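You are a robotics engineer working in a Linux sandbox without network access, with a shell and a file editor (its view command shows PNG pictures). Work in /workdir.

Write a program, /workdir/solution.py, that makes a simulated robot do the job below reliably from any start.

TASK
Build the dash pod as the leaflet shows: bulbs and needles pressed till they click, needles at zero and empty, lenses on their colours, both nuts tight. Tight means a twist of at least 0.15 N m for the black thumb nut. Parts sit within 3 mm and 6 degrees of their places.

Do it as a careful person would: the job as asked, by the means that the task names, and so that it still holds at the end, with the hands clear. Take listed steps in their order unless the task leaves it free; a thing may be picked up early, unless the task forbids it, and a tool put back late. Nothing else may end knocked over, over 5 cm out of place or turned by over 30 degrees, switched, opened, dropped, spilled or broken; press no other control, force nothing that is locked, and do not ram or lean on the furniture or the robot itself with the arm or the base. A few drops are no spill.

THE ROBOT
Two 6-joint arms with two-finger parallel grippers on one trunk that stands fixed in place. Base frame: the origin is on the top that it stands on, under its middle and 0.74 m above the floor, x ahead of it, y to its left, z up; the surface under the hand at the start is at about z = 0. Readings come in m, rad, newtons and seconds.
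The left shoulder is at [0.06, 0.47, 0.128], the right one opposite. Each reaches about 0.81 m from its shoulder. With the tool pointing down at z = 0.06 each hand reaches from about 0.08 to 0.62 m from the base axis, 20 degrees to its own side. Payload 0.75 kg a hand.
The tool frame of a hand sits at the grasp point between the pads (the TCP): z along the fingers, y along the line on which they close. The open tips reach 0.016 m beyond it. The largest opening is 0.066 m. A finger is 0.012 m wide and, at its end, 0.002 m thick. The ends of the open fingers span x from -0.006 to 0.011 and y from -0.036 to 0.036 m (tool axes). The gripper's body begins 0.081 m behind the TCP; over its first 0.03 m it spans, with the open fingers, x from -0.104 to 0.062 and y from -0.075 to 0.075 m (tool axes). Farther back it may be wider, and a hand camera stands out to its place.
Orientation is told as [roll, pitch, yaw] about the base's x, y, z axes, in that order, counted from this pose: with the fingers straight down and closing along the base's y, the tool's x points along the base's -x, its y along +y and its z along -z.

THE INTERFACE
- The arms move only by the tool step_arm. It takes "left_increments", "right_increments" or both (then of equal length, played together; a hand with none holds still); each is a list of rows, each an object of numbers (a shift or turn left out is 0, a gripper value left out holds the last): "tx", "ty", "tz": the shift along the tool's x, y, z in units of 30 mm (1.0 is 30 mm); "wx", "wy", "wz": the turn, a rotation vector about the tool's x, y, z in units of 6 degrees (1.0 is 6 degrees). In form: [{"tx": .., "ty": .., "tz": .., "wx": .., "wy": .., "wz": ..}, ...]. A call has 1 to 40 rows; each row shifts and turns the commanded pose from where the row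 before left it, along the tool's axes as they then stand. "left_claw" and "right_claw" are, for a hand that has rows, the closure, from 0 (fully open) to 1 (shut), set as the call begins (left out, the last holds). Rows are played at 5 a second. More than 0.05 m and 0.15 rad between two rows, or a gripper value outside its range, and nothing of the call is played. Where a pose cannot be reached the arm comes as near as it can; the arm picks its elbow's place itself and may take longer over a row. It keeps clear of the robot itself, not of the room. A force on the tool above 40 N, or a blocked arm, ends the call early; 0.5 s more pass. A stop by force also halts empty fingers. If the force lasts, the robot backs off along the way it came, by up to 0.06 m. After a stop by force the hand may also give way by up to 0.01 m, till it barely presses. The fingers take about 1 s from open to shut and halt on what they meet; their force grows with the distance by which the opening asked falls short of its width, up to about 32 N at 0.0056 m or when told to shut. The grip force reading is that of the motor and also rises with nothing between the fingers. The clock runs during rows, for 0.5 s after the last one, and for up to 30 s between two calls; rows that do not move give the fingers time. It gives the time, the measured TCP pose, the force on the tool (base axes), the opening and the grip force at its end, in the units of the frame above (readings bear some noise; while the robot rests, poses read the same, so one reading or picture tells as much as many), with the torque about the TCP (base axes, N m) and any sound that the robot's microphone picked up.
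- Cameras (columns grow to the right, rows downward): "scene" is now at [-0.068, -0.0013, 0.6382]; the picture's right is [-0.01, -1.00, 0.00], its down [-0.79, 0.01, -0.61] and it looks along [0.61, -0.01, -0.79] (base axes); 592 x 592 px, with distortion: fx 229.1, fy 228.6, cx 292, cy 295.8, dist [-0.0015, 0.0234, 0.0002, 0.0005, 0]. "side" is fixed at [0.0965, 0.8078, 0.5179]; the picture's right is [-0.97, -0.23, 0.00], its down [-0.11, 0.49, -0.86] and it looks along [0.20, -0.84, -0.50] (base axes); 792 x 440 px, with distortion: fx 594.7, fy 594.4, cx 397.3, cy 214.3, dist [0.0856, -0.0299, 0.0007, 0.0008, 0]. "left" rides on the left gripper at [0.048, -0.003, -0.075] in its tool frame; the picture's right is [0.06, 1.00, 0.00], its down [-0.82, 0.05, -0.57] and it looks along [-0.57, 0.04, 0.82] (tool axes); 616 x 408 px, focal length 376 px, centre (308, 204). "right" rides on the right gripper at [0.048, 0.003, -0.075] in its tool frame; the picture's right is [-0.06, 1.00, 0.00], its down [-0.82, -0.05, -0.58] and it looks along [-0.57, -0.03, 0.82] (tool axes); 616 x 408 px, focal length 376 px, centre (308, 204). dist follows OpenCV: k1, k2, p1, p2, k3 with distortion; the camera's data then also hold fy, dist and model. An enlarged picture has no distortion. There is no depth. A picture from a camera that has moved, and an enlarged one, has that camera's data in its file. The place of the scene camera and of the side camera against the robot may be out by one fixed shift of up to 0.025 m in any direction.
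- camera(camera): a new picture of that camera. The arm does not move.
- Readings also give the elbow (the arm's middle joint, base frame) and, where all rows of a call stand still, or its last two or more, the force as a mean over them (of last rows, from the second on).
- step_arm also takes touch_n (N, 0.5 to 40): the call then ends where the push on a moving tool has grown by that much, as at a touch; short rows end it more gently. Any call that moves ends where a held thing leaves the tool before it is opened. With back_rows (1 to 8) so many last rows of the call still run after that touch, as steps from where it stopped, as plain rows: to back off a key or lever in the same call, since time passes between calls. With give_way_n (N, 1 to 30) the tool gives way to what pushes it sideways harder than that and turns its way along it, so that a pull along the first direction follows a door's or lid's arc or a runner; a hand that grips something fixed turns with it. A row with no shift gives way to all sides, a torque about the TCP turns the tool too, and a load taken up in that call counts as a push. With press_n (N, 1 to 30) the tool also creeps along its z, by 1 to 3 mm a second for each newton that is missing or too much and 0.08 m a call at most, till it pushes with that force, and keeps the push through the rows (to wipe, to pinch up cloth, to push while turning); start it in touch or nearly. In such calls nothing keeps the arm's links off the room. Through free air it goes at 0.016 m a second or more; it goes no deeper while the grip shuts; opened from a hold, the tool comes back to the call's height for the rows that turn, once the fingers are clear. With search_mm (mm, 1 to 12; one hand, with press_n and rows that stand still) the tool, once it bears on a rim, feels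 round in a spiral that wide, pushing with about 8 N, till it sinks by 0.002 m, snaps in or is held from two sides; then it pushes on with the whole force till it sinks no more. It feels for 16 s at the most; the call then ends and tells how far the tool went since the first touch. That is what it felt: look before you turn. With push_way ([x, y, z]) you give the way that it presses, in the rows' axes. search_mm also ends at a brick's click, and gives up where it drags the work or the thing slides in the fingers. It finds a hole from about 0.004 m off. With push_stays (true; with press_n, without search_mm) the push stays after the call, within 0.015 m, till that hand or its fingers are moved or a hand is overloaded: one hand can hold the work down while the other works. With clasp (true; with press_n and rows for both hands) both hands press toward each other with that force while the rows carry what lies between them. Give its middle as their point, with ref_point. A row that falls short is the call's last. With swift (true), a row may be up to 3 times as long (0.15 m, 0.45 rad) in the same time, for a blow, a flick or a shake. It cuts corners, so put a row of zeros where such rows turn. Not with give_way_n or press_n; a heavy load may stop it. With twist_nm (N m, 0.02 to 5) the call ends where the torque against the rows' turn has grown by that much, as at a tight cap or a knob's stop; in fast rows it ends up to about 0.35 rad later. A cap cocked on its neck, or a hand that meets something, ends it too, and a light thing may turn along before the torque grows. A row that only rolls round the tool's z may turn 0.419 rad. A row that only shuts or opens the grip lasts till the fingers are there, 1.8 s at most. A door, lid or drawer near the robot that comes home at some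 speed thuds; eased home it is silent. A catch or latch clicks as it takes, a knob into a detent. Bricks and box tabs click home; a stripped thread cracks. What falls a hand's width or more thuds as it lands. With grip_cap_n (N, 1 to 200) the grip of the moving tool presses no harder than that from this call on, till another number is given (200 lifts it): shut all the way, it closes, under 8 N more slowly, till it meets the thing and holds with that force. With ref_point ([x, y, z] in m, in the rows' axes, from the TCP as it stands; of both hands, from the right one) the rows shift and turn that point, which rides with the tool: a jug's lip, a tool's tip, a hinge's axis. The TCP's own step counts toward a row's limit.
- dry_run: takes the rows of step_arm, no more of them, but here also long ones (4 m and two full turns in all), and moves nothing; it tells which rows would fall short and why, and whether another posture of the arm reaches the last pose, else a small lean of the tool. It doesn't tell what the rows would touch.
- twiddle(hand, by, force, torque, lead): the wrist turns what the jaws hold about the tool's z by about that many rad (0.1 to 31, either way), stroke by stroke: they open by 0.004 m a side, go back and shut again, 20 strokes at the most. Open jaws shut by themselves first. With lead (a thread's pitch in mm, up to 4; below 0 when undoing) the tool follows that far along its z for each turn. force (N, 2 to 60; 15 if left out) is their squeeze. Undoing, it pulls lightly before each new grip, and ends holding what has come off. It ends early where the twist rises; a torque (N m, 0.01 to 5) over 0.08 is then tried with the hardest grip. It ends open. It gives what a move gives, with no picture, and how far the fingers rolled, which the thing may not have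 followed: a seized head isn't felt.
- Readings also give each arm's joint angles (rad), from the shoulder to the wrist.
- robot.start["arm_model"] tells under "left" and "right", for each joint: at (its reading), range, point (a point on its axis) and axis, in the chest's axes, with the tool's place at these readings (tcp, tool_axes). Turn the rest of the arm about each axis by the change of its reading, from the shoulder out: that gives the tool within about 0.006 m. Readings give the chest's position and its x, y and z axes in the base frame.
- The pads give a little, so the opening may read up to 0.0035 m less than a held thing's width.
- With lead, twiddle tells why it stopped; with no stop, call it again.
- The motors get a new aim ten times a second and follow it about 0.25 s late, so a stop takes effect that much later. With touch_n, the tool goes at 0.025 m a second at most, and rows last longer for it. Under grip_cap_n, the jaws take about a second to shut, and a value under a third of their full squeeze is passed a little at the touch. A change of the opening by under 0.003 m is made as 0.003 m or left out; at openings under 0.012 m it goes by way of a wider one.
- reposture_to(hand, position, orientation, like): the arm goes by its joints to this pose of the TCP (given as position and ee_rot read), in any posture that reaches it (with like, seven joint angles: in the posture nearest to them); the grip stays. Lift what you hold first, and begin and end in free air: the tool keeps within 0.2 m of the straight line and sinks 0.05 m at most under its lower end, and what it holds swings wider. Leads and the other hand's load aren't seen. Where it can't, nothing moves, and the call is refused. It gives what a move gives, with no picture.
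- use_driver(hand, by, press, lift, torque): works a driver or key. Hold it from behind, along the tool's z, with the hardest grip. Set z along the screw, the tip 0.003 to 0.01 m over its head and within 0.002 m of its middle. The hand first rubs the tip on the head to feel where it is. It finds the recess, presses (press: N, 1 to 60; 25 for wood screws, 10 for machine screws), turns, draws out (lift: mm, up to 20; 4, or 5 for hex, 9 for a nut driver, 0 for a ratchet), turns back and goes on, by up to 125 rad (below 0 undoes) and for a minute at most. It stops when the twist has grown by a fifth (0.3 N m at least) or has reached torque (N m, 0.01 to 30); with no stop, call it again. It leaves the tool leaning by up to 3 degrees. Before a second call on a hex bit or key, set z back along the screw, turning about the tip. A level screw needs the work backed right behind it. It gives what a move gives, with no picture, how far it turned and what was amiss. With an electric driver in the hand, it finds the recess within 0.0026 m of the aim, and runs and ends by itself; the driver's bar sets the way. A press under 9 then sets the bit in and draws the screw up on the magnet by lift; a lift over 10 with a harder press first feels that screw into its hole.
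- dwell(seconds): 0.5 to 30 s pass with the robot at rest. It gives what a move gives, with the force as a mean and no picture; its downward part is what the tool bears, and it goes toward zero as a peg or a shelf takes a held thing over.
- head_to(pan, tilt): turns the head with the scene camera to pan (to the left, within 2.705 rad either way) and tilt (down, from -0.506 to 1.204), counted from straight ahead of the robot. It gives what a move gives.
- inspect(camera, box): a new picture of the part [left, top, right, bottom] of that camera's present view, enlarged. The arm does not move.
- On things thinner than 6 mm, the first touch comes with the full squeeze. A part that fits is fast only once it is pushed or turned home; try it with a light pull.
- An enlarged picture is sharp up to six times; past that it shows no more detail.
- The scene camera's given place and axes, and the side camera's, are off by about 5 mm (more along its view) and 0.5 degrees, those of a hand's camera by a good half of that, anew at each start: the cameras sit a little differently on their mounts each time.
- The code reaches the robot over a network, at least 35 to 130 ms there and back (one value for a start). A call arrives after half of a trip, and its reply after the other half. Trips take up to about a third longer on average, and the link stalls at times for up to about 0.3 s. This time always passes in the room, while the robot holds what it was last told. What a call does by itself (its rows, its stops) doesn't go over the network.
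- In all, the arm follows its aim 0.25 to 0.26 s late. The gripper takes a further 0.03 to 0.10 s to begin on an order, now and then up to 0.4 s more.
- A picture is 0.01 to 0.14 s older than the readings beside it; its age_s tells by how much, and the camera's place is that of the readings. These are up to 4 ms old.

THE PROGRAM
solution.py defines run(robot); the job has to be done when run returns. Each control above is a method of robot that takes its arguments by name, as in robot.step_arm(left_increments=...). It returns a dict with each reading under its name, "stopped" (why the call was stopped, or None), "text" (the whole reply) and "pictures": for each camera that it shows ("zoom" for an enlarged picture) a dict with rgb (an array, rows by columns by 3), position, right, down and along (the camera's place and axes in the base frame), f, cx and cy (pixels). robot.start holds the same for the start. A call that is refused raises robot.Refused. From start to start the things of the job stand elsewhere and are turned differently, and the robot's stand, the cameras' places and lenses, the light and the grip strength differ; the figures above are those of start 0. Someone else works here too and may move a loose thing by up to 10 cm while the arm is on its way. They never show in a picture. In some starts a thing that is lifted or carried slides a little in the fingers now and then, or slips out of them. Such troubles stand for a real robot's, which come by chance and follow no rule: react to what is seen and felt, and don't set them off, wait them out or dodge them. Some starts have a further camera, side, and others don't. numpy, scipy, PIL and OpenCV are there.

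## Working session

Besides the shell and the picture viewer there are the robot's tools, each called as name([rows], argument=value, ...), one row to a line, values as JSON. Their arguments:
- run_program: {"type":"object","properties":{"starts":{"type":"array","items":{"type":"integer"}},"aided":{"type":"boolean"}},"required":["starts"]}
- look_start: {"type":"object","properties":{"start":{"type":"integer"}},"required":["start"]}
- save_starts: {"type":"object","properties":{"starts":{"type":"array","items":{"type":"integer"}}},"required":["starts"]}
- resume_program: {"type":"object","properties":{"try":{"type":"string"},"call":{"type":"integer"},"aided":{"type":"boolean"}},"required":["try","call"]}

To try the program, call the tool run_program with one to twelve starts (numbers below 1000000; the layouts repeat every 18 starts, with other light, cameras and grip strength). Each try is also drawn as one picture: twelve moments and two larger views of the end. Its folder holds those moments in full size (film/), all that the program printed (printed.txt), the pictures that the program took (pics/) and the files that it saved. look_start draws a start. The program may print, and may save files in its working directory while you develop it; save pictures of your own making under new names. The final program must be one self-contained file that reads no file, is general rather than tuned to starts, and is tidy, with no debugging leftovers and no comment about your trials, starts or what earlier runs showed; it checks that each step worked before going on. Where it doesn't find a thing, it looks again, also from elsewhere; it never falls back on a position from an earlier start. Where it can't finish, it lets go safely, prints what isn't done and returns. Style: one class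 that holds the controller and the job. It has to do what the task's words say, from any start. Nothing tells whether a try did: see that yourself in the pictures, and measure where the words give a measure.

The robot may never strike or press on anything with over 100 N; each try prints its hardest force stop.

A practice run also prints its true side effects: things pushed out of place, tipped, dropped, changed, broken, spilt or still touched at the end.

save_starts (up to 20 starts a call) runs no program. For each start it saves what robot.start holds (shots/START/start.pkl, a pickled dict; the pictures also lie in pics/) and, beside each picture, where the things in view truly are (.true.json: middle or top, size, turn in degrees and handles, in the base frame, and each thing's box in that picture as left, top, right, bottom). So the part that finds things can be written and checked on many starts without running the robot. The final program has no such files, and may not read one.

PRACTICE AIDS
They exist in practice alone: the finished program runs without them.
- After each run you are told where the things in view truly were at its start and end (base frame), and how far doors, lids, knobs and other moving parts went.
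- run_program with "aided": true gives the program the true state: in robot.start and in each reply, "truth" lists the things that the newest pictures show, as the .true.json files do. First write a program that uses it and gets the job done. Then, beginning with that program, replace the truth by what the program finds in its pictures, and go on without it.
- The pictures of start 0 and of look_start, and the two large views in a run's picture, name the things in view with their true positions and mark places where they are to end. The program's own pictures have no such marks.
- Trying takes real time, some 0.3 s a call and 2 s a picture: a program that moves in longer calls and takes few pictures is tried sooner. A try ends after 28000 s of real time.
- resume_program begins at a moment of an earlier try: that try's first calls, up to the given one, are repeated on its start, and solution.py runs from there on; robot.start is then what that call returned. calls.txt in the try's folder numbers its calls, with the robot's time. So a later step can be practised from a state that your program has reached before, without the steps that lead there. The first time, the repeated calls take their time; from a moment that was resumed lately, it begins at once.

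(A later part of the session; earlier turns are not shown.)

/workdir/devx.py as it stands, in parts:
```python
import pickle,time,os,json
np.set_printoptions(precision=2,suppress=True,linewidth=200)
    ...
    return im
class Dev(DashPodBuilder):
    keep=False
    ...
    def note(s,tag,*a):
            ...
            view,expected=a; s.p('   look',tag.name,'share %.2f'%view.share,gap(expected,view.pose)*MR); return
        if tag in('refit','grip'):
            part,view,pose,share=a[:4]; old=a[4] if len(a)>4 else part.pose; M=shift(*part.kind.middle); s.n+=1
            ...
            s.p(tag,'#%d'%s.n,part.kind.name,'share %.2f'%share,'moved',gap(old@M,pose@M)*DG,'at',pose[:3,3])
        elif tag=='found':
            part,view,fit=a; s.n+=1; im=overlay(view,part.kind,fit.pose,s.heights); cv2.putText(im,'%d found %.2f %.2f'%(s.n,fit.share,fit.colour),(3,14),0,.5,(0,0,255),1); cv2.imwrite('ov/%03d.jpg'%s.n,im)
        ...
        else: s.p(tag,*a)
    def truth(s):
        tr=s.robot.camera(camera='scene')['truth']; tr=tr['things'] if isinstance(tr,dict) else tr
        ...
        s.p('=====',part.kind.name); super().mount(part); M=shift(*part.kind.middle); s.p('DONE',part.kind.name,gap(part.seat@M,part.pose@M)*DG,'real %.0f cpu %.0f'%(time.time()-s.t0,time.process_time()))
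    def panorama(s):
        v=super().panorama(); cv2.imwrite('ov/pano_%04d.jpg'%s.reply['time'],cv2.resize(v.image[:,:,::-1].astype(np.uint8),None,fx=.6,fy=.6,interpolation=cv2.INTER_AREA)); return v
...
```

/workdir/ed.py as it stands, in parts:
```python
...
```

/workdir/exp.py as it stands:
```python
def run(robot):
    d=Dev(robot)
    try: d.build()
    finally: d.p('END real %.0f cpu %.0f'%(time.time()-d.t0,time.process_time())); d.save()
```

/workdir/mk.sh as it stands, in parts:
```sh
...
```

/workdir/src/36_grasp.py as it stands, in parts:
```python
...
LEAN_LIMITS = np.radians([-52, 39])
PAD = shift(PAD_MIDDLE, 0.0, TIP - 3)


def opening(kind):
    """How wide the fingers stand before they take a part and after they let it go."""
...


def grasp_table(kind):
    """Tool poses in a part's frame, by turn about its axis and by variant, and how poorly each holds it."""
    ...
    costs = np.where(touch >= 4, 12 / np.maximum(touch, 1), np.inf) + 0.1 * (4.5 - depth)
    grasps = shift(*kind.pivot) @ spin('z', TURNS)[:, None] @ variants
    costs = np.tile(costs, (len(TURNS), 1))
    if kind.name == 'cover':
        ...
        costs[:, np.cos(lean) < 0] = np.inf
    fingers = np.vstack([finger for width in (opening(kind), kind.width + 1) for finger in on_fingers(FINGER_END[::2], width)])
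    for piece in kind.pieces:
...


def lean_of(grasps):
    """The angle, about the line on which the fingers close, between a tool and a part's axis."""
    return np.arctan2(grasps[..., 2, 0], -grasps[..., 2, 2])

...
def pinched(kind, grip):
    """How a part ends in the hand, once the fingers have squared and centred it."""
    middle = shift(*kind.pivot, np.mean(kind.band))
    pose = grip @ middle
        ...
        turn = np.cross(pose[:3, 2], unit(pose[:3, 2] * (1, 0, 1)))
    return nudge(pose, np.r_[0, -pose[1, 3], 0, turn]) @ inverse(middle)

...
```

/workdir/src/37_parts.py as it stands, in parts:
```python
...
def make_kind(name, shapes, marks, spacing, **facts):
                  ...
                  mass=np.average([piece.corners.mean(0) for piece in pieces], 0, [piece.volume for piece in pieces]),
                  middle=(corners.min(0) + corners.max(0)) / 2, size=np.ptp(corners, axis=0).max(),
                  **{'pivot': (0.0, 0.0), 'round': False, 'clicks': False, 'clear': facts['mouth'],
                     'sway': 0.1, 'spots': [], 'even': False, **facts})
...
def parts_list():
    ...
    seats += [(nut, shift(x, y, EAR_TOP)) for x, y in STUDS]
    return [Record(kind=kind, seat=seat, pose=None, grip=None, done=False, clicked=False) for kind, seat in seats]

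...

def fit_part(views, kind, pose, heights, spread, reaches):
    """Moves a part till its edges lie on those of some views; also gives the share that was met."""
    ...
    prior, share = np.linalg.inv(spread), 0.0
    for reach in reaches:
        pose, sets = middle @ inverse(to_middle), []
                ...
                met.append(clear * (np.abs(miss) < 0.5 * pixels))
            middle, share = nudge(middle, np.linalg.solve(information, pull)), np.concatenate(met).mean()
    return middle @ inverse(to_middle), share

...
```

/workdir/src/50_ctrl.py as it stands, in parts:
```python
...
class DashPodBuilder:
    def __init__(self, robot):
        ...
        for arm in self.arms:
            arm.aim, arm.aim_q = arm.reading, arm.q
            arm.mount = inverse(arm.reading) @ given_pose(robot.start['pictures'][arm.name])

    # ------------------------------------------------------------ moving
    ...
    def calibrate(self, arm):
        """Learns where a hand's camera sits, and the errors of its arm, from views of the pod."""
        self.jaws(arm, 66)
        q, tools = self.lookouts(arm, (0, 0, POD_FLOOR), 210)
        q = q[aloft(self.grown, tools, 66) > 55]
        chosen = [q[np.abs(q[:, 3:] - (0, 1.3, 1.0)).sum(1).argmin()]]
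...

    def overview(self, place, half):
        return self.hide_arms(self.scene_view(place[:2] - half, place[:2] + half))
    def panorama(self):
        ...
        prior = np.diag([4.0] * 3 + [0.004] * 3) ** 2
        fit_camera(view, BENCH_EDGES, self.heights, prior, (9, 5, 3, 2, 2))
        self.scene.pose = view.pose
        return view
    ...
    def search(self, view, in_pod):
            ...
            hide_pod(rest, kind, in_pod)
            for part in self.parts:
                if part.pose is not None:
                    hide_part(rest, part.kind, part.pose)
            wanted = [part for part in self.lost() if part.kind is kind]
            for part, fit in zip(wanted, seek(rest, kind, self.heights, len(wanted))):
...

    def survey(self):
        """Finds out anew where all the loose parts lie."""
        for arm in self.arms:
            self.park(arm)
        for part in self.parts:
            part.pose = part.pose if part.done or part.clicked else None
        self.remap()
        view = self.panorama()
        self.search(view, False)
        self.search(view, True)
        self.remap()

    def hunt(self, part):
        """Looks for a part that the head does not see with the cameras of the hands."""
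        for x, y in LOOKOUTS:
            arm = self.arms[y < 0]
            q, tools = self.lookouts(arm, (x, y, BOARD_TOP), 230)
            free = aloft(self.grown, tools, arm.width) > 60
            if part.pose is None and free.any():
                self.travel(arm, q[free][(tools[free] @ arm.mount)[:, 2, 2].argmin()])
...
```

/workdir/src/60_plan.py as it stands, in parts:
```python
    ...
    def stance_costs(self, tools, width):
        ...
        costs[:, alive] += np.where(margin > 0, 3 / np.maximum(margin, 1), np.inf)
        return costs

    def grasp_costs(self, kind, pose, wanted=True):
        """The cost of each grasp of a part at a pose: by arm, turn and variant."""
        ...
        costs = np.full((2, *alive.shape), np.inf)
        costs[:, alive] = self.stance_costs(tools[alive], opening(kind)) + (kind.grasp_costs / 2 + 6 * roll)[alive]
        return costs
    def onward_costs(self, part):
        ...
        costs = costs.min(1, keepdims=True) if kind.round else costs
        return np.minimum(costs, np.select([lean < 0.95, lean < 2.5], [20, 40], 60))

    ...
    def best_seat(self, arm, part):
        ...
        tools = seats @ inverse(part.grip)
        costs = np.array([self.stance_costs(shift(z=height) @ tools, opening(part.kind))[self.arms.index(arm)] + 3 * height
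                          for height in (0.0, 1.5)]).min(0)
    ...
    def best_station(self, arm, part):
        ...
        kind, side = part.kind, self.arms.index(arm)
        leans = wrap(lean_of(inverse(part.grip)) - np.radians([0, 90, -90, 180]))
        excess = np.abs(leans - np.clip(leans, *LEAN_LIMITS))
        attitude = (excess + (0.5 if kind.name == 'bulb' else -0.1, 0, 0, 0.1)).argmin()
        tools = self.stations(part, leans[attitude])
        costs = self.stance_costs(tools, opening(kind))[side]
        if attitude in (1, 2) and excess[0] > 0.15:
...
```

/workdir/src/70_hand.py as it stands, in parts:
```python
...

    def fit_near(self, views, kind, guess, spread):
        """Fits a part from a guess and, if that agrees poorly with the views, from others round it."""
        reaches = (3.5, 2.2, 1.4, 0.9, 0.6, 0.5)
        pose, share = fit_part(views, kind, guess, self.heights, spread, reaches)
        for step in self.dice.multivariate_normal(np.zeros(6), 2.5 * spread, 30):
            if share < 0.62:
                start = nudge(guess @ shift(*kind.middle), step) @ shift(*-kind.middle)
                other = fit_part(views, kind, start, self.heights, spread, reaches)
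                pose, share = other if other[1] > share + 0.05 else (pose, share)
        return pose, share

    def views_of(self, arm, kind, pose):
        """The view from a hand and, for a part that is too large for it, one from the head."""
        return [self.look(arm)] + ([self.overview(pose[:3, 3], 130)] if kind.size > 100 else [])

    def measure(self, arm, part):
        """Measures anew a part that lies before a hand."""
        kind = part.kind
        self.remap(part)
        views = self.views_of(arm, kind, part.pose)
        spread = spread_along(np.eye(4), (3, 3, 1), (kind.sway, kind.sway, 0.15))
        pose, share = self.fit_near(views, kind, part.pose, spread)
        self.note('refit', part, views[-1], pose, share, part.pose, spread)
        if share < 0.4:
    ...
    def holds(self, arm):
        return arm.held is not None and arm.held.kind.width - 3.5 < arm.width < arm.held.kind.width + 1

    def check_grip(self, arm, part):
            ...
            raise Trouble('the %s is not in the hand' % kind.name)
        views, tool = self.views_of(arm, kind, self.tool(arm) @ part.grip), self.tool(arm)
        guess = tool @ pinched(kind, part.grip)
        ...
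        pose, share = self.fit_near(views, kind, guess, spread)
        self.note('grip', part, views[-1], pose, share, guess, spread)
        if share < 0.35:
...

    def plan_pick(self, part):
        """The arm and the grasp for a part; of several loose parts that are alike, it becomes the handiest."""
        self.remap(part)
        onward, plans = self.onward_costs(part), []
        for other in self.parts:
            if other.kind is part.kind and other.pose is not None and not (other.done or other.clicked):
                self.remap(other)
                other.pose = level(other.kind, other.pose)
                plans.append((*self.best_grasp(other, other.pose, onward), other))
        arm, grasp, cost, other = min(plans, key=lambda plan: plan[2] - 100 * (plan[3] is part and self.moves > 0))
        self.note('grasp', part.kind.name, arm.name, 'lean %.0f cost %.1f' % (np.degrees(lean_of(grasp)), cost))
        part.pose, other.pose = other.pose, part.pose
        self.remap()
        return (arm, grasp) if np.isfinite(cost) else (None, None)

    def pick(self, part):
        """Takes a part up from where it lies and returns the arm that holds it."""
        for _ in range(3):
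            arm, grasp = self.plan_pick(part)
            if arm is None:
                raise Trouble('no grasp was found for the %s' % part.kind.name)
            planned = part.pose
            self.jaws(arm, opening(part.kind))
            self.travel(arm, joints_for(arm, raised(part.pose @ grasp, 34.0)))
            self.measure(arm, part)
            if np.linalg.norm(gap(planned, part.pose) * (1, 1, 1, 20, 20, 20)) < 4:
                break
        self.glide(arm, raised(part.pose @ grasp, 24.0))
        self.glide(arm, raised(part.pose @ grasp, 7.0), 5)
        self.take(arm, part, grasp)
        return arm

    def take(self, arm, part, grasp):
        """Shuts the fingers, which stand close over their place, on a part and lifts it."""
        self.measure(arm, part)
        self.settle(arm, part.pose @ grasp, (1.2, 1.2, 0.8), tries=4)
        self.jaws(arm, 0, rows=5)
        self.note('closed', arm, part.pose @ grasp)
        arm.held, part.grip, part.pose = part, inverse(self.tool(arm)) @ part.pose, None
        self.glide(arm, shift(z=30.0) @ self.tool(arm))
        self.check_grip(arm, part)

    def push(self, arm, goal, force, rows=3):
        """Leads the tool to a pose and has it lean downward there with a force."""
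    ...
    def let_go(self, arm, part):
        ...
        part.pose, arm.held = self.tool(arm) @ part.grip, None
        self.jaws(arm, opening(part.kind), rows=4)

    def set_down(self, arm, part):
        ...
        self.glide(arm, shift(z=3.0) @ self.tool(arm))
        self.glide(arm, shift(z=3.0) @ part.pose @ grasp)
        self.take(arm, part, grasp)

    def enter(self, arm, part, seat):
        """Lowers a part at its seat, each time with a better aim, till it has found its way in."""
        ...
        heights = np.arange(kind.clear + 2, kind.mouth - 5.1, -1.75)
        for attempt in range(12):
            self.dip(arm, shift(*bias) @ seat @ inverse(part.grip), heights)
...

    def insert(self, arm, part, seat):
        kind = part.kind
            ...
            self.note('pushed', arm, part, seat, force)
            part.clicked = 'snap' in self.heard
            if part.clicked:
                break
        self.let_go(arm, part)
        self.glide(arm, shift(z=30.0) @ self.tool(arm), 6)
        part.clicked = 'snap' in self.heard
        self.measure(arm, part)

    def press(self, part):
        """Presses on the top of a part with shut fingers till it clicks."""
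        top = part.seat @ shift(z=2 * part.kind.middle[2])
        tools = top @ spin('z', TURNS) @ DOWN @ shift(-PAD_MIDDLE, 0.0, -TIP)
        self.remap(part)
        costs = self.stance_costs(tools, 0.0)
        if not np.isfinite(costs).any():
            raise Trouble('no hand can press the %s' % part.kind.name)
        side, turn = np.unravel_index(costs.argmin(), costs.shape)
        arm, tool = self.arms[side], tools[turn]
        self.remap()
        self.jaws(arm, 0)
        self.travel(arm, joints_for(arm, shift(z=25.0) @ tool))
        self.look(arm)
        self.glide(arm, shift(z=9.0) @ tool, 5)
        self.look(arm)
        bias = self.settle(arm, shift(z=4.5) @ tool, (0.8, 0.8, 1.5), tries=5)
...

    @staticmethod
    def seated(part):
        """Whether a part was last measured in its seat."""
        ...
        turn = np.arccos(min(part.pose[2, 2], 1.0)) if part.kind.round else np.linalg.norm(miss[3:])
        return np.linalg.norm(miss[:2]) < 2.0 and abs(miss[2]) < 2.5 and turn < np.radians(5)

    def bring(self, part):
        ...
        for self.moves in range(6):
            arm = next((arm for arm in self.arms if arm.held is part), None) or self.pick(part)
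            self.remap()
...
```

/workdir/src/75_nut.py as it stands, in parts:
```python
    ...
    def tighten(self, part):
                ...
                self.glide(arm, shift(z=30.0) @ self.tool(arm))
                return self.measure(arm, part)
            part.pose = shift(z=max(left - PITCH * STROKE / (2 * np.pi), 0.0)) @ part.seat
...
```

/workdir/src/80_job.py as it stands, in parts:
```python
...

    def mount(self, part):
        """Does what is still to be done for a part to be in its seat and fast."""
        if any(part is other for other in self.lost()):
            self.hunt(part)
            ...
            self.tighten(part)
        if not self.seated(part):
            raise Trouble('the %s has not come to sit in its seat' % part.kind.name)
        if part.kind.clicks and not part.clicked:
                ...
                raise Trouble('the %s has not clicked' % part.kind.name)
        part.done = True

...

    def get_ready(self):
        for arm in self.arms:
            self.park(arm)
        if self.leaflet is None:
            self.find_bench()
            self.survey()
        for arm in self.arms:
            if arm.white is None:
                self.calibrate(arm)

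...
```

```bash
cd /workdir && cat > t.py <<'EOF'
from ed import *
# --- grasps by the ends
between('36','def opening(kind):','def grasp_table','''def opening(width):
    """How wide the fingers stand before they take something this wide, and after they let it go."""
    return min(66.0, max(width + 2 * PLAY, 14.0))


def by_ends(grasps):
    """Whether the fingers close along a part's axis."""
    return np.abs(grasps[..., 2, 1]) > 0.7


''')
sub('36','''    grasps = shift(*kind.pivot) @ spin('z', TURNS)[:, None] @ variants
''','''    if kind.round:
        way, across, depth = (values.ravel() for values in np.meshgrid((1, -1), (-3, 0, 3), (2.5, 4.5)))
        ends = shift(z=kind.length / 2) @ spin('x', way * np.pi / 2) @ shift(across - PAD_MIDDLE, 0.0, depth - TIP)
        variants, costs = np.vstack([variants, ends]), np.r_[costs, 3 + 0.5 * np.abs(across) - 0.4 * depth]
    grasps = shift(*kind.pivot) @ spin('z', TURNS)[:, None] @ variants
''')
sub('36','(opening(kind), kind.width + 1)','(opening(kind.width), kind.width + 1)')
sub('36','''    return np.arctan2(grasps[..., 2, 0], -grasps[..., 2, 2])''','''    return np.arctan2(grasps[..., 2, 0], -grasps[..., 2, 2]) * ~by_ends(grasps)''')
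between('36','''    middle = shift(*kind.pivot, np.mean(kind.band))''','''    return nudge(pose, np.r_[0, -pose''','''    ends = by_ends(inverse(grip))
    middle = shift(*kind.pivot, kind.length / 2 if ends else np.mean(kind.band))
    pose = grip @ middle
    line = pose[:3, 0 if kind.name == 'cover' else 2]
    turn = np.cross(line, unit(line * ((0, 1, 0) if ends or kind.name == 'cover' else (1, 0, 1))))
''')
sub('37','''size=np.ptp(corners, axis=0).max(),
''','''size=np.ptp(corners, axis=0).max(), length=corners[:, 2].max(),
''')
sub('37','pose=None, grip=None, done','pose=None, grip=None, width=kind.width, done')
# --- fit_part with start and wanted
between('37','def fit_part','    for reach in reaches:','''def fit_part(views, kind, pose, heights, spread, reaches, step=np.zeros(6), wanted=0):
    """Moves a part, from a step beside a pose on, till its edges lie on those of some views.

    Also gives the share of its edges that were met; with fewer in sight than wanted, the rest count as missed.
    """
    to_middle = shift(*kind.middle)
    guess = pose @ to_middle
    middle, prior, share = nudge(guess, step), np.linalg.inv(spread), 0.0
''')
sub('37','''            middle, share = nudge(middle, np.linalg.solve(information, pull)), np.concatenate(met).mean()
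''','''            middle, met = nudge(middle, np.linalg.solve(information, pull)), np.concatenate(met)
            share = met.sum() / max(len(met), wanted)
''')
# --- planning
between('60','''        costs[:, alive] = self.stance_costs(tools[alive], opening(kind))''','''        return costs

    def onward''','''        for chosen, width in ((alive & ~by_ends(kind.grasps), kind.width), (alive & by_ends(kind.grasps), kind.length)):
            costs[:, chosen] = self.stance_costs(tools[chosen], opening(width)) + (kind.grasp_costs / 2 + 6 * roll)[chosen]
''')
sub('60','''        return np.minimum(costs, np.select([lean < 0.95, lean < 2.5], [20, 40], 60))''','''        blade_down = ('needle' in kind.name) & (kind.grasps[..., 0, 2] > -0.55)
        return np.minimum(costs, np.select([by_ends(kind.grasps), lean < 0.95, blade_down, lean < 2.5], [80, 20, 60, 40], 60))''')
sub('60','''opening(part.kind))[self.arms.index(arm)]''','''opening(part.width))[self.arms.index(arm)]''')
sub('60','''        leans = wrap(lean_of(inverse(part.grip)) - np.radians([0, 90, -90, 180]))
''','''        leans = wrap(lean_of(inverse(part.grip)) - np.radians([0, 90, -90, 180])) * ~by_ends(inverse(part.grip))
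''')
sub('60','opening(kind))[side]','opening(part.width))[side]',2)
# --- handling
between('70','    def fit_near','    def measure','''    def fit_near(self, views, kind, guess, spread):
        """Fits a part from a guess and, if that agrees poorly with the views, from others round it."""
        middle, best = shift(*kind.middle), (-np.inf, guess, 0.0)
        wanted = 0.9 * sum(len(shown_edges(view, kind, guess, self.heights)) for view in views)
        for step in np.vstack([np.zeros(6), self.dice.multivariate_normal(np.zeros(6), 2.5 * spread, 24)]):
            if best[0] < 0.6:
                pose, share = fit_part(views, kind, guess, self.heights, spread, (3.5, 2.2, 1.4, 0.9, 0.6, 0.5), step, wanted)
                miss = gap(guess @ middle, pose @ middle)
                score = share - 0.03 * np.sqrt(miss @ np.linalg.solve(spread, miss))
                best = (score, pose, share) if score > best[0] + 0.02 else best
        return best[1:]

    def views_of(self, arm, pose):
        """What the head and a hand see of a place."""
        return [self.overview(pose), self.look(arm)]

''')
sub('70','''        views = self.views_of(arm, kind, part.pose)''','''        views = self.views_of(arm, part.pose)''')
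sub('70',"self.note('refit', part, views[-1],","self.note('refit', part, views,")
sub('70',"self.note('grip', part, views[-1],","self.note('grip', part, views,")
sub('70','''arm.held.kind.width - 3.5 < arm.width < arm.held.kind.width + 1''','''arm.held.width - 3.5 < arm.width < arm.held.width + 1''')
sub('70','self.views_of(arm, kind, self.tool(arm) @ part.grip)','self.views_of(arm, self.tool(arm) @ part.grip)')
sub('70','''            planned = part.pose
            self.jaws(arm, opening(part.kind))
''','''            planned, part.width = part.pose, part.kind.length if by_ends(grasp) else part.kind.width
            self.jaws(arm, opening(part.width))
''')
sub('70','''        self.take(arm, part, grasp)
        return arm
''','''        self.measure(arm, part)
        self.take(arm, part, grasp)
        return arm
''')
sub('70','''lifts it."""
        self.measure(arm, part)
''','''lifts it."""
''')
sub('70','self.jaws(arm, opening(part.kind), rows=4)','self.jaws(arm, opening(part.width), rows=4)')
sub('70','''        self.glide(arm, shift(z=3.0) @ part.pose @ grasp)
''','''        self.glide(arm, shift(z=3.0) @ part.pose @ grasp)
        if part.kind.round:
            self.measure(arm, part)
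''')
between('70','''        for attempt in range(12):''','''    def insert''','''        sight = spin('z', np.arctan2(*(seat - self.tool(arm) @ arm.mount)[1::-1, 3]))
        for probe in carry(sight, PROBES):
            self.dip(arm, shift(*bias + probe) @ seat @ inverse(part.grip), heights)
            miss = gap(self.tool(arm) @ part.grip, seat)
            self.note('peck', miss * (1, 1, 1, 57, 57, 57), bias, probe, arm.force)
            if -miss[2] < kind.mouth - 2:
                part.grip = inverse(self.tool(arm)) @ shift(*-probe) @ self.tool(arm) @ part.grip
                return
            bias[:2] += np.clip(0.6 * (miss + np.r_[probe, 0, 0, 0])[:2], -1, 1)
            bias[2] -= 0.8 * (arm.force[2] < 5)
            self.dip(arm, shift(*bias[:2]) @ seat @ inverse(part.grip), [kind.mouth + 6] * 2)
            self.check_grip(arm, part)
            heights = kind.mouth + np.arange(5.5, -5.1, -1.75)
        raise Trouble('the %s does not go into its seat' % kind.name)

''')
sub('36','PAD = shift(','''PROBES = np.array([(along, across, 0.0) for along, across in [(0, 0)] * 4 + [
    (1.4, 0), (-1.4, 0), (0, 1.2), (0, -1.2), (2.8, 0), (-2.8, 0), (0, 0), (4.2, 0), (-4.2, 0)]])
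PAD = shift(''')
sub('70','''        part.clicked = 'snap' in self.heard
        self.measure(arm, part)

''','''        part.clicked = 'snap' in self.heard
        self.check_seat(arm, part)

    def check_seat(self, arm, part):
        """Measures a part at its seat, with the hand that put it there and, once that has gone, with the head."""
        self.remap()
        near = self.look(arm)
        self.park(arm)
        self.remap(part)
        part.pose = self.fit_seat([self.overview(part.seat), near], part)
        self.remap()
        if part.pose is None:
            raise Trouble('the %s is not in its seat' % part.kind.name)

    def fit_seat(self, views, part):
        """The pose of a part if it is at its seat or nearly so, else None."""
        kind = part.kind
        spread = spread_along(np.eye(4), (0.7, 0.7, 1.5), (kind.sway / 2, kind.sway / 2, 0.05 + 0.1 * kind.clicks))
        pose, share = self.fit_near(views, kind, part.seat, spread)
        gain, most = likeness(close_up(views[0], kind, carry(pose, kind.middle[None])[0], 70, 110), kind, pose, self.heights)
        self.note('seat', part, views, pose, share, part.seat, spread, gain / most)
        return pose if part.clicked or (share > 0.35 and share + gain / most > 0.7) else None

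''')
sub('70','''            if part.clicked:
                break
        self.ease(arm)
        self.glide(arm, shift(z=25.0) @ tool, 6)
''','''            if part.clicked or self.tool(arm)[2, 3] < tool[2, 3] - 3:
                break
        self.ease(arm)
        self.glide(arm, shift(z=25.0) @ tool, 6)
        self.check_seat(arm, part)
''')
sub('70','''top = part.seat @ shift(z=2 * part.kind.middle[2])''','''top = part.seat @ shift(z=part.kind.length)''')
sub('70','turn < np.radians(5)','turn < np.radians(9 if part.kind.round else 4.5)')
sub('75','return self.measure(arm, part)','return self.check_seat(arm, part)')
# --- controller
sub('50','''                arm.aim, arm.aim_q = arm.reading, arm.q
                raise Trouble('the %s arm was stopped: %s' % (arm.name, self.reply['stopped'] or 'out of reach'))
''','''                why = self.reply['stopped'] or 'out of reach'
                arm.aim, arm.aim_q = arm.reading, arm.q
                if 'now the measured one' not in why:
                    self.take_in(self.robot.reposture_to(hand=arm.name, position=self.reply[arm.name + '_position'],
                                                         orientation=self.reply[arm.name + '_ee_rot'],
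                                                         like=self.reply[arm.name + '_joint angles']))
                raise Trouble('the %s arm was stopped: %s' % (arm.name, why))
''')
between('50','    def overview','    def panorama','''    def overview(self, pose):
        """A sharp view from the head of what lies round a pose."""
        view = self.hide_arms(self.scene_view(pose[:2, 3] - 135, pose[:2, 3] + 135))
        fit_camera(view, BENCH_EDGES, self.heights, np.diag([0.3] * 3 + [0.0003] * 3) ** 2, (3, 2))
        return view

''')
sub('50','''        fit_camera(view, BENCH_EDGES, self.heights, prior, (9, 5, 3, 2, 2))
''','''        view.share, _ = fit_camera(view, BENCH_EDGES, self.heights, prior, (9, 5, 3, 2, 2))
''')
sub('50','''        self.jaws(arm, 66)
        q, tools''','''        self.jaws(arm, 66)
        arm.doubt = np.diag(ERROR_SPREAD ** 2)
        q, tools''')
between('50','    def survey','    def hunt','''    def survey(self):
        """Finds out anew where all the loose parts lie."""
        for arm in self.arms:
            self.park(arm)
        view = self.panorama()
        if view.share < 0.25:
            self.find_bench()
            view, self.arms[0].white, self.arms[1].white = self.panorama(), None, None
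        for part in self.parts:
            part.pose = part.pose if part.done else None
        self.remap()
        part = self.next_part()
        if part.grip is not None:
            part.pose = self.fit_seat([view], part)
        self.search(view, False)
        self.search(view, True)
        self.remap()

''')
sub('80','''    def mount(self, part):''','''    def next_part(self):
        return next((part for part in self.parts if not part.done), self.parts[-1])

    def mount(self, part):''')
sub('80','''        if any(part is other for other in self.lost()):''','''        self.get_ready()
        if any(part is other for other in self.lost()):''')
between('80','    def get_ready','    def leave','''    def get_ready(self):
        """Finds the bench and the parts and calibrates the hands, as far as that is still to be done."""
        if self.leaflet is None:
            for arm in self.arms:
                self.park(arm)
            self.find_bench()
            self.survey()
        for arm in self.arms:
            if arm.white is None:
                self.calibrate(arm)

''')
between('80','''        if self.persist(self.get_ready, 3):''','''        self.persist(self.leave''','''        for part in self.parts:
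            if not self.persist(lambda: self.mount(part), 12):
                break
''')
# --- dev
between('devx.py',"        if tag in('refit','grip'):","        elif tag=='found':",'''        if tag in('refit','grip','seat'):
            part,views,pose,share,old,spread=a[:6]; M=shift(*part.kind.middle); s.n+=1
            if s.keep or share<.5: s.log.append(dict(kind='fit',n=s.n,tag=tag,name=part.kind.name,views=[pack(v) for v in views],H=zlib.compress(s.heights.astype(np.float16).tobytes(),1),old=old,new=pose,spread=spread,truth=s.near(part,pose)))
            im=np.hstack([overlay(v,part.kind,pose,s.heights,240) for v in views]); cv2.putText(im,'%d %s %.2f'%(s.n,tag,share),(3,30),0,.5,(0,0,255),1); cv2.imwrite('ov/%03d.jpg'%s.n,im)
            s.p(tag,'#%d'%s.n,part.kind.name,'share %.2f'%share,['%.2f'%x for x in a[6:]] or '',[len(shown_edges(v,part.kind,pose,s.heights)) for v in views],'moved',(gap(old@M,pose@M)*DG).round(1),'at',pose[:3,3].round(1),s.err(part,pose))
''')
sub('devx.py','import pickle,','import zlib,resource,pickle,')
sub('devx.py','class Dev(','''def pack(v): return dict(vars(v),image=cv2.imencode('.jpg',v.image.round().astype(np.uint8),[1,97])[1],covered=cv2.imencode('.png',v.covered)[1],sighting=None)
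def unpack(d): return Record(**dict(d,image=cv2.imdecode(d['image'],1).astype(np.float32),covered=cv2.imdecode(d['covered'],0)))
class Dev(''')
sub('devx.py','    def truth(s):','''    last={}
    def snap(s,camera,box=None):
        r=s.robot.camera(camera=camera) if box is None else s.robot.inspect(camera=camera,box=[float(e) for e in box])
        tr=r.get('truth'); s.last=(tr['things'] if isinstance(tr,dict) else tr) or []
        return r['pictures'][camera if box is None else 'zoom']
    def near(s,part,pose):
        names={'bulb':'dash bulb','nut':'black thumb nut','cover':'dash pod cover'}; n=names.get(part.kind.name,part.kind.name.replace(' lens',' lamp lens'))
        c=carry(pose,part.kind.middle[None])[0]
        return min((dict(c=np.array(t['centre'])*1e3-np.r_[ORG[s.st%18],0],tilt=t.get('tilt'),yaw=t.get('yaw')) for t in s.last if t['name']==n),key=lambda t:np.linalg.norm(t['c']-c),default=None)
    def err(s,part,pose):
        t=s.near(part,pose)
        if not t: return ''
        e=carry(pose,part.kind.middle[None])[0]-t['c']
        return 'err %s tilt %.0f/%s yaw %.0f/%s%s'%(e.round(1),np.degrees(np.arccos(np.clip(pose[2,2],-1,1))),t['tilt'],np.degrees(np.arctan2(pose[1,0],pose[0,0])),t['yaw'],' BAD'*int(np.linalg.norm(e)>2.5))
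    def truth(s):''')
sub('exp.py',"(time.time()-d.t0,time.process_time()))","(time.time()-d.t0,time.process_time()),'rss',resource.getrusage(0).ru_maxrss//1000)")
sub('exp.py',"d=Dev(robot)","d=Dev(robot); d.keep=True")
EOF
python t.py && sh mk.sh && python -c "
import time;t=time.time()
import solution as S
p=S.parts_list();print(time.time()-t,[ (q.kind.name,q.kind.grasps.shape,q.kind.length) for q in p[4:6]+p[9:]])" && df -h /workdir | tail -1 && du -sh runs
```

```text
1.5629806518554688 [('bulb', (24, 168, 4, 4), np.float64(24.4)), ('orange lens', (24, 220, 4, 4), np.float64(30.5)), ('fuel gauge', (24, 208, 4, 4), np.float64(29.5)), ('speedometer', (24, 208, 4, 4), np.float64(29.5)), ('short needle', (24, 156, 4, 4), np.float64(10.0)), ('long needle', (24, 156, 4, 4), np.float64(10.0)), ('cover', (24, 156, 4, 4), np.float64(43.7)), ('nut', (24, 168, 4, 4), np.float64(14.0)), ('nut', (24, 168, 4, 4), np.float64(14.0))]
/dev/vda        252G  3.4G   78G   5% /
1.8G	runs
```

```bash
cd /workdir && cat > t.py <<'EOF'
from ed import *
sub('50','part.pose = part.pose if part.done else None','part.pose = part.pose if part.done or part.clicked else None')
sub('50','        if part.grip is not None:','        if part.pose is None and part.grip is not None:')
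between('70','    def plan_pick','    def push','''    def plan_pick(self, part):
        """The arm and the grasp for a part; of several loose parts that are alike, it becomes the handiest."""
        self.remap(part)
        onward, plans = self.onward_costs(part), []
        for other in self.parts:
            loose = other.kind is part.kind and not (other.done or other.clicked or part.clicked)
            if other.pose is not None and (loose or other is part):
                self.remap(other)
                other.pose = level(other.kind, other.pose)
                arm, grasp, cost = self.best_grasp(other, other.pose, onward)
                urgent = (other is part and self.moves > 0) or np.all(np.abs(other.pose[:2, 3]) < (60, 95))
                plans.append((cost - 100 * urgent, arm, grasp, other))
        cost, arm, grasp, other = min(plans, key=lambda plan: plan[0])
        self.note('grasp', part.kind.name, arm.name, 'lean %.0f cost %.1f' % (np.degrees(lean_of(grasp)), cost), 'ENDS' * int(by_ends(grasp)))
        part.pose, other.pose = other.pose, part.pose
        self.remap()
        if not np.isfinite(cost):
            raise Trouble('no grasp was found for the %s' % part.kind.name)
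        return arm, grasp

    def reach_for(self, part):
        """Brings open fingers close over a part; gives the arm and the grasp."""
        for _ in range(3):
            arm, grasp = self.plan_pick(part)
            planned, part.width = part.pose, part.kind.length if by_ends(grasp) else part.kind.width
            self.jaws(arm, opening(part.width))
            self.travel(arm, joints_for(arm, raised(part.pose @ grasp, 34.0)))
            self.measure(arm, part)
            if np.linalg.norm(gap(planned, part.pose) * (1, 1, 1, 20, 20, 20)) < 4:
                break
        self.glide(arm, raised(part.pose @ grasp, 24.0))
        self.glide(arm, raised(part.pose @ grasp, 7.0), 5)
        self.measure(arm, part)
        return arm, grasp

    def pinch(self, arm, grasp, part):
        self.settle(arm, part.pose @ grasp, (1.2, 1.2, 0.8), tries=4)
        self.jaws(arm, 0, rows=5)
        self.note('closed', arm, part.pose @ grasp)
        arm.held, part.grip = part, inverse(self.tool(arm)) @ part.pose

    def take(self, arm, grasp, part):
        """Shuts the fingers, which stand close over their place, on a part and lifts it."""
        self.pinch(arm, grasp, part)
        part.pose = None
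        self.glide(arm, shift(z=30.0) @ self.tool(arm))
        self.check_grip(arm, part)
        return arm

''')
sub('70','self.take(arm, part, grasp)','self.take(arm, grasp, part)')
sub('70','or self.pick(part)','or self.take(*self.reach_for(part), part)')
sub('70','''    @staticmethod
    def seated''','''    def set_to_zero(self, part):
        """Turns a needle that has clicked on askew about its shaft."""
        arm, grasp = self.reach_for(part)
        self.pinch(arm, grasp, part)
        arm.held = None
        self.glide(arm, part.seat @ inverse(part.grip), 2, free=False)
        self.let_go(arm, part)
        self.glide(arm, shift(z=30.0) @ self.tool(arm), 6)
        self.check_seat(arm, part)

    @staticmethod
    def seated''')
sub('70','''        return np.linalg.norm(miss[:2]) < 2.0 and abs(miss[2]) < 2.5 and''','''        if part.clicked and part.kind.name == 'bulb':
            return True
        return np.linalg.norm(miss[:2]) < 2.5 and abs(miss[2]) < 2.5 and''')
between('80',"        if not self.seated(part):\n            raise","        part.done = True",'''        if part.kind.clicks and not part.clicked and self.seated(part):
            self.press(part)
        if part.kind.clicks and part.clicked and not self.seated(part):
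            self.set_to_zero(part)
        if not self.seated(part) or part.kind.clicks > part.clicked:
            raise Trouble('the %s is not home in its seat' % part.kind.name)
''')
EOF
python t.py && sh mk.sh && python -c "import solution"
```

```text
(no output)
```

run_program(starts=[56,64,66,67,57], aided=true)

```text
start 56: the program ran to its end; ended at 1415 s after 932 calls; force stops 0; side effects: none; picture: runs/029_start56/film.png
truly, at the start (base frame, m): green lamp lens middle [0.361, 0.221, 0.027], turned 21.0 degrees; blue lamp lens middle [0.295, 0.082, 0.027], turned -2.0 degrees; red lamp lens middle [0.29, 0.251, 0.027], turned -5.0 degrees; orange lamp lens middle [0.33, 0.178, 0.027], turned -50.0 degrees; speedometer middle [0.426, 0.112, 0.027], turned 89.0 degrees; fuel gauge middle [0.446, 0.194, 0.027], turned -134.0 degrees; dash pod cover middle [0.411, -0.298, 0.034], turned -90.0 degrees; dash bulb middle [0.246, 0.277, 0.018], turned 8.0 degrees; dash bulb middle [0.229, 0.205, 0.018], turned 13.0 degrees; dash bulb middle [0.213, 0.13, 0.018], turned 27.0 degrees; dash bulb middle [0.145, 0.2, 0.006], turned -34.0 degrees; dash bulb middle [0.236, 0.043, 0.018], turned 123.0 degrees; long needle middle [0.211, -0.144, 0.017], turned -142.0 degrees; short needle middle [0.26, -0.225, 0.017], turned -48.0 degrees; black thumb nut middle [0.228, -0.321, 0.019], turned 35.0 degrees; black thumb nut middle [0.321, -0.301, 0.019], turned -50.0 degrees
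truly, at the end (base frame, m): green lamp lens middle [0.322, -0.009, 0.041], turned 104.0 degrees; blue lamp lens middle [0.322, -0.043, 0.041], turned -83.0 degrees; red lamp lens middle [0.322, -0.077, 0.041], turned 121.0 degrees; orange lamp lens middle [0.322, -0.111, 0.041], turned 49.0 degrees; speedometer middle [0.375, -0.032, 0.041], turned -90.0 degrees; fuel gauge middle [0.381, -0.113, 0.041], turned -91.0 degrees; dash pod cover middle [0.36, -0.061, 0.06], turned -90.0 degrees; dash bulb middle [0.322, -0.043, 0.039], turned 166.0 degrees; dash bulb middle [0.322, -0.009, 0.039], turned -134.0 degrees; dash bulb middle [0.355, -0.077, 0.039], turned 148.0 degrees; dash bulb middle [0.322, -0.111, 0.039], turned 45.0 degrees; dash bulb middle [0.322, -0.077, 0.039], turned 179.0 degrees; long needle middle [0.369, -0.029, 0.055], turned -90.0 degrees; short needle middle [0.381, -0.106, 0.055], turned -91.0 degrees; black thumb nut middle [0.375, -0.156, 0.072], turned -89.0 degrees; black thumb nut middle [0.375, 0.036, 0.072], turned 97.0 degrees
The dash pod is built.

start 64: the program ran to its end; ended at 2062 s after 1373 calls; force stops 2, the hardest at 51 N; side effects: none; picture: runs/029_start64/film.png
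truly, at the start (base frame, m): green lamp lens middle [0.326, 0.24, 0.027], turned -112.0 degrees; blue lamp lens middle [0.315, 0.15, 0.027], turned -90.0 degrees; red lamp lens middle [0.38, 0.332, 0.027], turned 27.0 degrees; orange lamp lens middle [0.315, 0.202, 0.027], turned -90.0 degrees; speedometer middle [0.43, 0.166, 0.027], turned 51.0 degrees; fuel gauge middle [0.508, 0.283, 0.021], turned -131.0 degrees; dash pod cover middle [0.411, -0.248, 0.034], turned -90.0 degrees; dash bulb middle [0.196, 0.322, 0.006], turned 24.0 degrees; dash bulb middle [0.271, 0.269, 0.018], turned 1.0 degrees; dash bulb middle [0.273, 0.212, 0.018], turned -23.0 degrees; dash bulb middle [0.218, 0.176, 0.018], turned 77.0 degrees; dash bulb middle [0.225, 0.125, 0.018], turned 6.0 degrees; long needle middle [0.186, -0.208, 0.005], turned 97.0 degrees; short needle middle [0.266, -0.195, 0.017], turned 41.0 degrees; black thumb nut middle [0.242, -0.357, 0.019], turned -1.0 degrees; black thumb nut middle [0.295, -0.33, 0.019], turned -48.0 degrees
truly, at the end (base frame, m): green lamp lens middle [0.322, 0.041, 0.041], turned 121.0 degrees; blue lamp lens middle [0.322, 0.007, 0.041], turned 150.0 degrees; red lamp lens middle [0.323, -0.027, 0.041], turned 99.0 degrees; orange lamp lens middle [0.322, -0.061, 0.041], turned 30.0 degrees; speedometer middle [0.375, 0.019, 0.041], turned -90.0 degrees; fuel gauge middle [0.381, -0.063, 0.041], turned -92.0 degrees; dash pod cover middle [0.36, -0.011, 0.06], turned -90.0 degrees; dash bulb middle [0.322, -0.027, 0.039], turned 150.0 degrees; dash bulb middle [0.322, 0.007, 0.039], turned -165.0 degrees; dash bulb middle [0.322, 0.041, 0.039], turned 165.0 degrees; dash bulb middle [0.322, -0.061, 0.039], turned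 -167.0 degrees; dash bulb middle [0.355, -0.027, 0.039], turned 151.0 degrees; long needle middle [0.367, 0.018, 0.055], turned -57.0 degrees; short needle middle [0.38, -0.056, 0.055], turned -75.0 degrees; black thumb nut middle [0.375, -0.106, 0.072], turned -110.0 degrees; black thumb nut middle [0.376, 0.086, 0.072], turned 57.0 degrees
Trouble: the left arm was stopped: out of reach
Trouble: the left arm was stopped: stopped in row 5 (left hand): the force on the tool passed its limit at 51 N (the readings are from after the stop); the commanded pose is now the measured one
Trouble: the left arm was stopped: stopped in row 3 (left hand): the force on the tool passed its limit at 43 N (the readings are from after the stop); the commanded pose is now the measured one
Trouble: no way was found to bring the long needle to its seat
Trouble: no way was found to bring the long needle to its seat
Trouble: the long needle sits askew in the hand
The dash pod is built.

start 66: the program ran to its end; ended at 1541 s after 984 calls; force stops 1, the hardest at 40 N; side effects: none; picture: runs/029_start66/film.png
truly, at the start (base frame, m): green lamp lens middle [0.287, 0.283, 0.027], turned 34.0 degrees; blue lamp lens middle [0.265, 0.15, 0.027], turned -90.0 degrees; red lamp lens middle [0.326, 0.338, 0.027], turned 119.0 degrees; orange lamp lens middle [0.253, 0.224, 0.027], turned -162.0 degrees; speedometer middle [0.345, 0.2, 0.027], turned -108.0 degrees; fuel gauge middle [0.433, 0.355, 0.022], turned 72.0 degrees; dash pod cover middle [0.347, -0.27, 0.034], turned 90.0 degrees; dash bulb middle [0.212, 0.348, 0.006], turned -177.0 degrees; dash bulb middle [0.2, 0.255, 0.025], turned -90.0 degrees; dash bulb middle [0.172, 0.192, 0.018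], turned 33.0 degrees; dash bulb middle [0.2, 0.175, 0.025], turned -90.0 degrees; dash bulb middle [0.228, 0.145, 0.018], turned 75.0 degrees; long needle middle [0.14, -0.073, 0.005], turned 21.0 degrees; short needle middle [0.207, -0.147, 0.017], turned 99.0 degrees; black thumb nut middle [0.2, -0.285, 0.019], turned -90.0 degrees; black thumb nut middle [0.255, -0.305, 0.019], turned -90.0 degrees
truly, at the end (base frame, m): green lamp lens middle [0.272, 0.04, 0.041], turned -135.0 degrees; blue lamp lens middle [0.271, 0.006, 0.041], turned 144.0 degrees; red lamp lens middle [0.271, -0.028, 0.041], turned 133.0 degrees; orange lamp lens middle [0.271, -0.062, 0.041], turned 13.0 degrees; speedometer middle [0.324, 0.019, 0.041], turned -91.0 degrees; fuel gauge middle [0.331, -0.064, 0.041], turned -91.0 degrees; dash pod cover middle [0.31, -0.01, 0.06], turned -90.0 degrees; dash bulb middle [0.272, 0.04, 0.039], turned -135.0 degrees; dash bulb middle [0.304, -0.028, 0.039], turned 119.0 degrees; dash bulb middle [0.272, 0.006, 0.039], turned 45.0 degrees; dash bulb middle [0.271, -0.062, 0.039], turned -26.0 degrees; dash bulb middle [0.271, -0.028, 0.039], turned -179.0 degrees; long needle middle [0.319, 0.022, 0.055], turned -91.0 degrees; short needle middle [0.331, -0.056, 0.055], turned -93.0 degrees; black thumb nut middle [0.324, -0.107, 0.072], turned 74.0 degrees; black thumb nut middle [0.325, 0.085, 0.072], turned -140.0 degrees
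Trouble: the left arm was stopped: stopped in row 7 (left hand): the force on the tool passed its limit at 40 N (the readings are from after the stop); the commanded pose is now the measured one
The dash pod is built.

start 67: the program ran to its end; ended at 1654 s after 1133 calls; force stops 0; side effects: none; picture: runs/029_start67/film.png
truly, at the start (base frame, m): green lamp lens middle [0.302, 0.217, 0.027], turned -67.0 degrees; blue lamp lens middle [0.315, 0.1, 0.027], turned -90.0 degrees; red lamp lens middle [0.315, 0.256, 0.027], turned -90.0 degrees; orange lamp lens middle [0.315, 0.152, 0.027], turned -90.0 degrees; speedometer middle [0.432, 0.114, 0.027], turned -81.0 degrees; fuel gauge middle [0.384, 0.263, 0.027], turned 145.0 degrees; dash pod cover middle [0.493, -0.369, 0.031], turned 9.0 degrees; dash bulb middle [0.278, 0.261, 0.018], turned 9.0 degrees; dash bulb middle [0.25, 0.205, 0.025], turned -90.0 degrees; dash bulb middle [0.25, 0.165, 0.025], turned -90.0 degrees; dash bulb middle [0.2, 0.107, 0.009], turned 153.0 degrees; dash bulb middle [0.193, 0.086, 0.006], turned 150.0 degrees; long needle middle [0.193, -0.189, 0.005], turned -7.0 degrees; short needle middle [0.285, -0.252, 0.017], turned 112.0 degrees; black thumb nut middle [0.192, -0.326, 0.012], turned 96.0 degrees; black thumb nut middle [0.323, -0.446, 0.007], turned 3.0 degrees
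truly, at the end (base frame, m): green lamp lens middle [0.323, -0.008, 0.041], turned 139.0 degrees; blue lamp lens middle [0.323, -0.043, 0.041], turned -169.0 degrees; red lamp lens middle [0.322, -0.076, 0.041], turned -25.0 degrees; orange lamp lens middle [0.323, -0.111, 0.041], turned 9.0 degrees; speedometer middle [0.375, -0.032, 0.041], turned -91.0 degrees; fuel gauge middle [0.381, -0.113, 0.041], turned -90.0 degrees; dash pod cover middle [0.36, -0.06, 0.06], turned -90.0 degrees; dash bulb middle [0.323, -0.077, 0.039], turned 165.0 degrees; dash bulb middle [0.356, -0.077, 0.039], turned -155.0 degrees; dash bulb middle [0.322, -0.111, 0.039], turned -2.0 degrees; dash bulb middle [0.323, -0.009, 0.039], turned 150.0 degrees; dash bulb middle [0.323, -0.043, 0.039], turned 74.0 degrees; long needle middle [0.37, -0.029, 0.055], turned -91.0 degrees; short needle middle [0.381, -0.106, 0.055], turned -91.0 degrees; black thumb nut middle [0.376, 0.036, 0.072], turned -45.0 degrees; black thumb nut middle [0.375, -0.156, 0.072], turned -37.0 degrees
Trouble: the green lens is not where it was
Trouble: the right arm was stopped: out of reach
Trouble: the right arm was stopped: out of reach
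Trouble: the right arm was stopped: out of reach
Trouble: the right arm was stopped: out of reach
Trouble: the nut is not where it was
The dash pod is built.

start 57: the program ran to its end; ended at 729 s after 525 calls; force stops 0; side effects: none; picture: runs/029_start57/film.png
truly, at the start (base frame, m): green lamp lens middle [0.345, 0.353, 0.027], turned -5.0 degrees; blue lamp lens middle [0.311, 0.24, 0.027], turned 27.0 degrees; red lamp lens middle [0.307, 0.466, 0.01], turned 2.0 degrees; orange lamp lens middle [0.315, 0.302, 0.027], turned -90.0 degrees; speedometer middle [0.41, 0.283, 0.027], turned -90.0 degrees; fuel gauge middle [0.403, 0.436, 0.027], turned -60.0 degrees; dash pod cover middle [0.447, -0.243, 0.031], turned 4.0 degrees; dash bulb middle [0.256, 0.428, 0.018], turned -86.0 degrees; dash bulb middle [0.201, 0.314, 0.006], turned -154.0 degrees; dash bulb middle [0.215, 0.265, 0.018], turned 45.0 degrees; dash bulb middle [0.25, 0.275, 0.025], turned -90.0 degrees; dash bulb middle [0.224, 0.207, 0.018], turned -23.0 degrees; long needle middle [0.171, 0.017, 0.005], turned -56.0 degrees; short needle middle [0.255, -0.069, 0.017], turned -150.0 degrees; black thumb nut middle [0.255, -0.205, 0.019], turned 11.0 degrees; black thumb nut middle [0.309, -0.183, 0.019], turned -175.0 degrees
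truly, at the end (base frame, m): green lamp lens middle [0.345, 0.353, 0.027], turned -5.0 degrees; blue lamp lens middle [0.357, 0.255, 0.027], turned 26.0 degrees; red lamp lens middle [0.307, 0.466, 0.01], turned 2.0 degrees; orange lamp lens middle [0.315, 0.302, 0.027], turned -90.0 degrees; speedometer middle [0.41, 0.283, 0.027], turned -90.0 degrees; fuel gauge middle [0.403, 0.436, 0.027], turned -60.0 degrees; dash pod cover middle [0.447, -0.243, 0.031], turned 4.0 degrees; dash bulb middle [0.323, 0.073, 0.039], turned -167.0 degrees; dash bulb middle [0.201, 0.314, 0.006], turned -154.0 degrees; dash bulb middle [0.356, 0.073, 0.039], turned 45.0 degrees; dash bulb middle [0.339, 0.022, 0.032], turned -91.0 degrees; dash bulb middle [0.323, 0.039, 0.039], turned 75.0 degrees; long needle middle [0.171, 0.017, 0.005], turned -56.0 degrees; short needle middle [0.255, -0.069, 0.017], turned -150.0 degrees; black thumb nut middle [0.255, -0.205, 0.019], turned 11.0 degrees; black thumb nut middle [0.309, -0.183, 0.019], turned -175.0 degrees
Trouble: the bulb is not where it was
Trouble: the bulb is not where it was
Trouble: the bulb is not where it was
Trouble: the bulb is not where it was
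Trouble: the bulb is not where it was
Trouble: the bulb is not where it was
Trouble: the bulb is not where it was
Trouble: the bulb is not in its seat
Trouble: no grasp was found for the bulb
Trouble: no grasp was found for the bulb
Trouble: no grasp was found for the bulb
Trouble: no grasp was found for the bulb
Trouble: no grasp was found for the bulb
Trouble: no grasp was found for the bulb
Trouble: no grasp was found for the bulb
Trouble: no grasp was found for the bulb
Trouble: no grasp was found for the bulb
Trouble: no grasp was found for the bulb
Trouble: no grasp was found for the bulb
Trouble: no grasp was found for the bulb
Not done: bulb, bulb, orange lens, red lens, blue lens, green lens, fuel gauge, speedometer, short needle, long needle, cover, nut, nut
```

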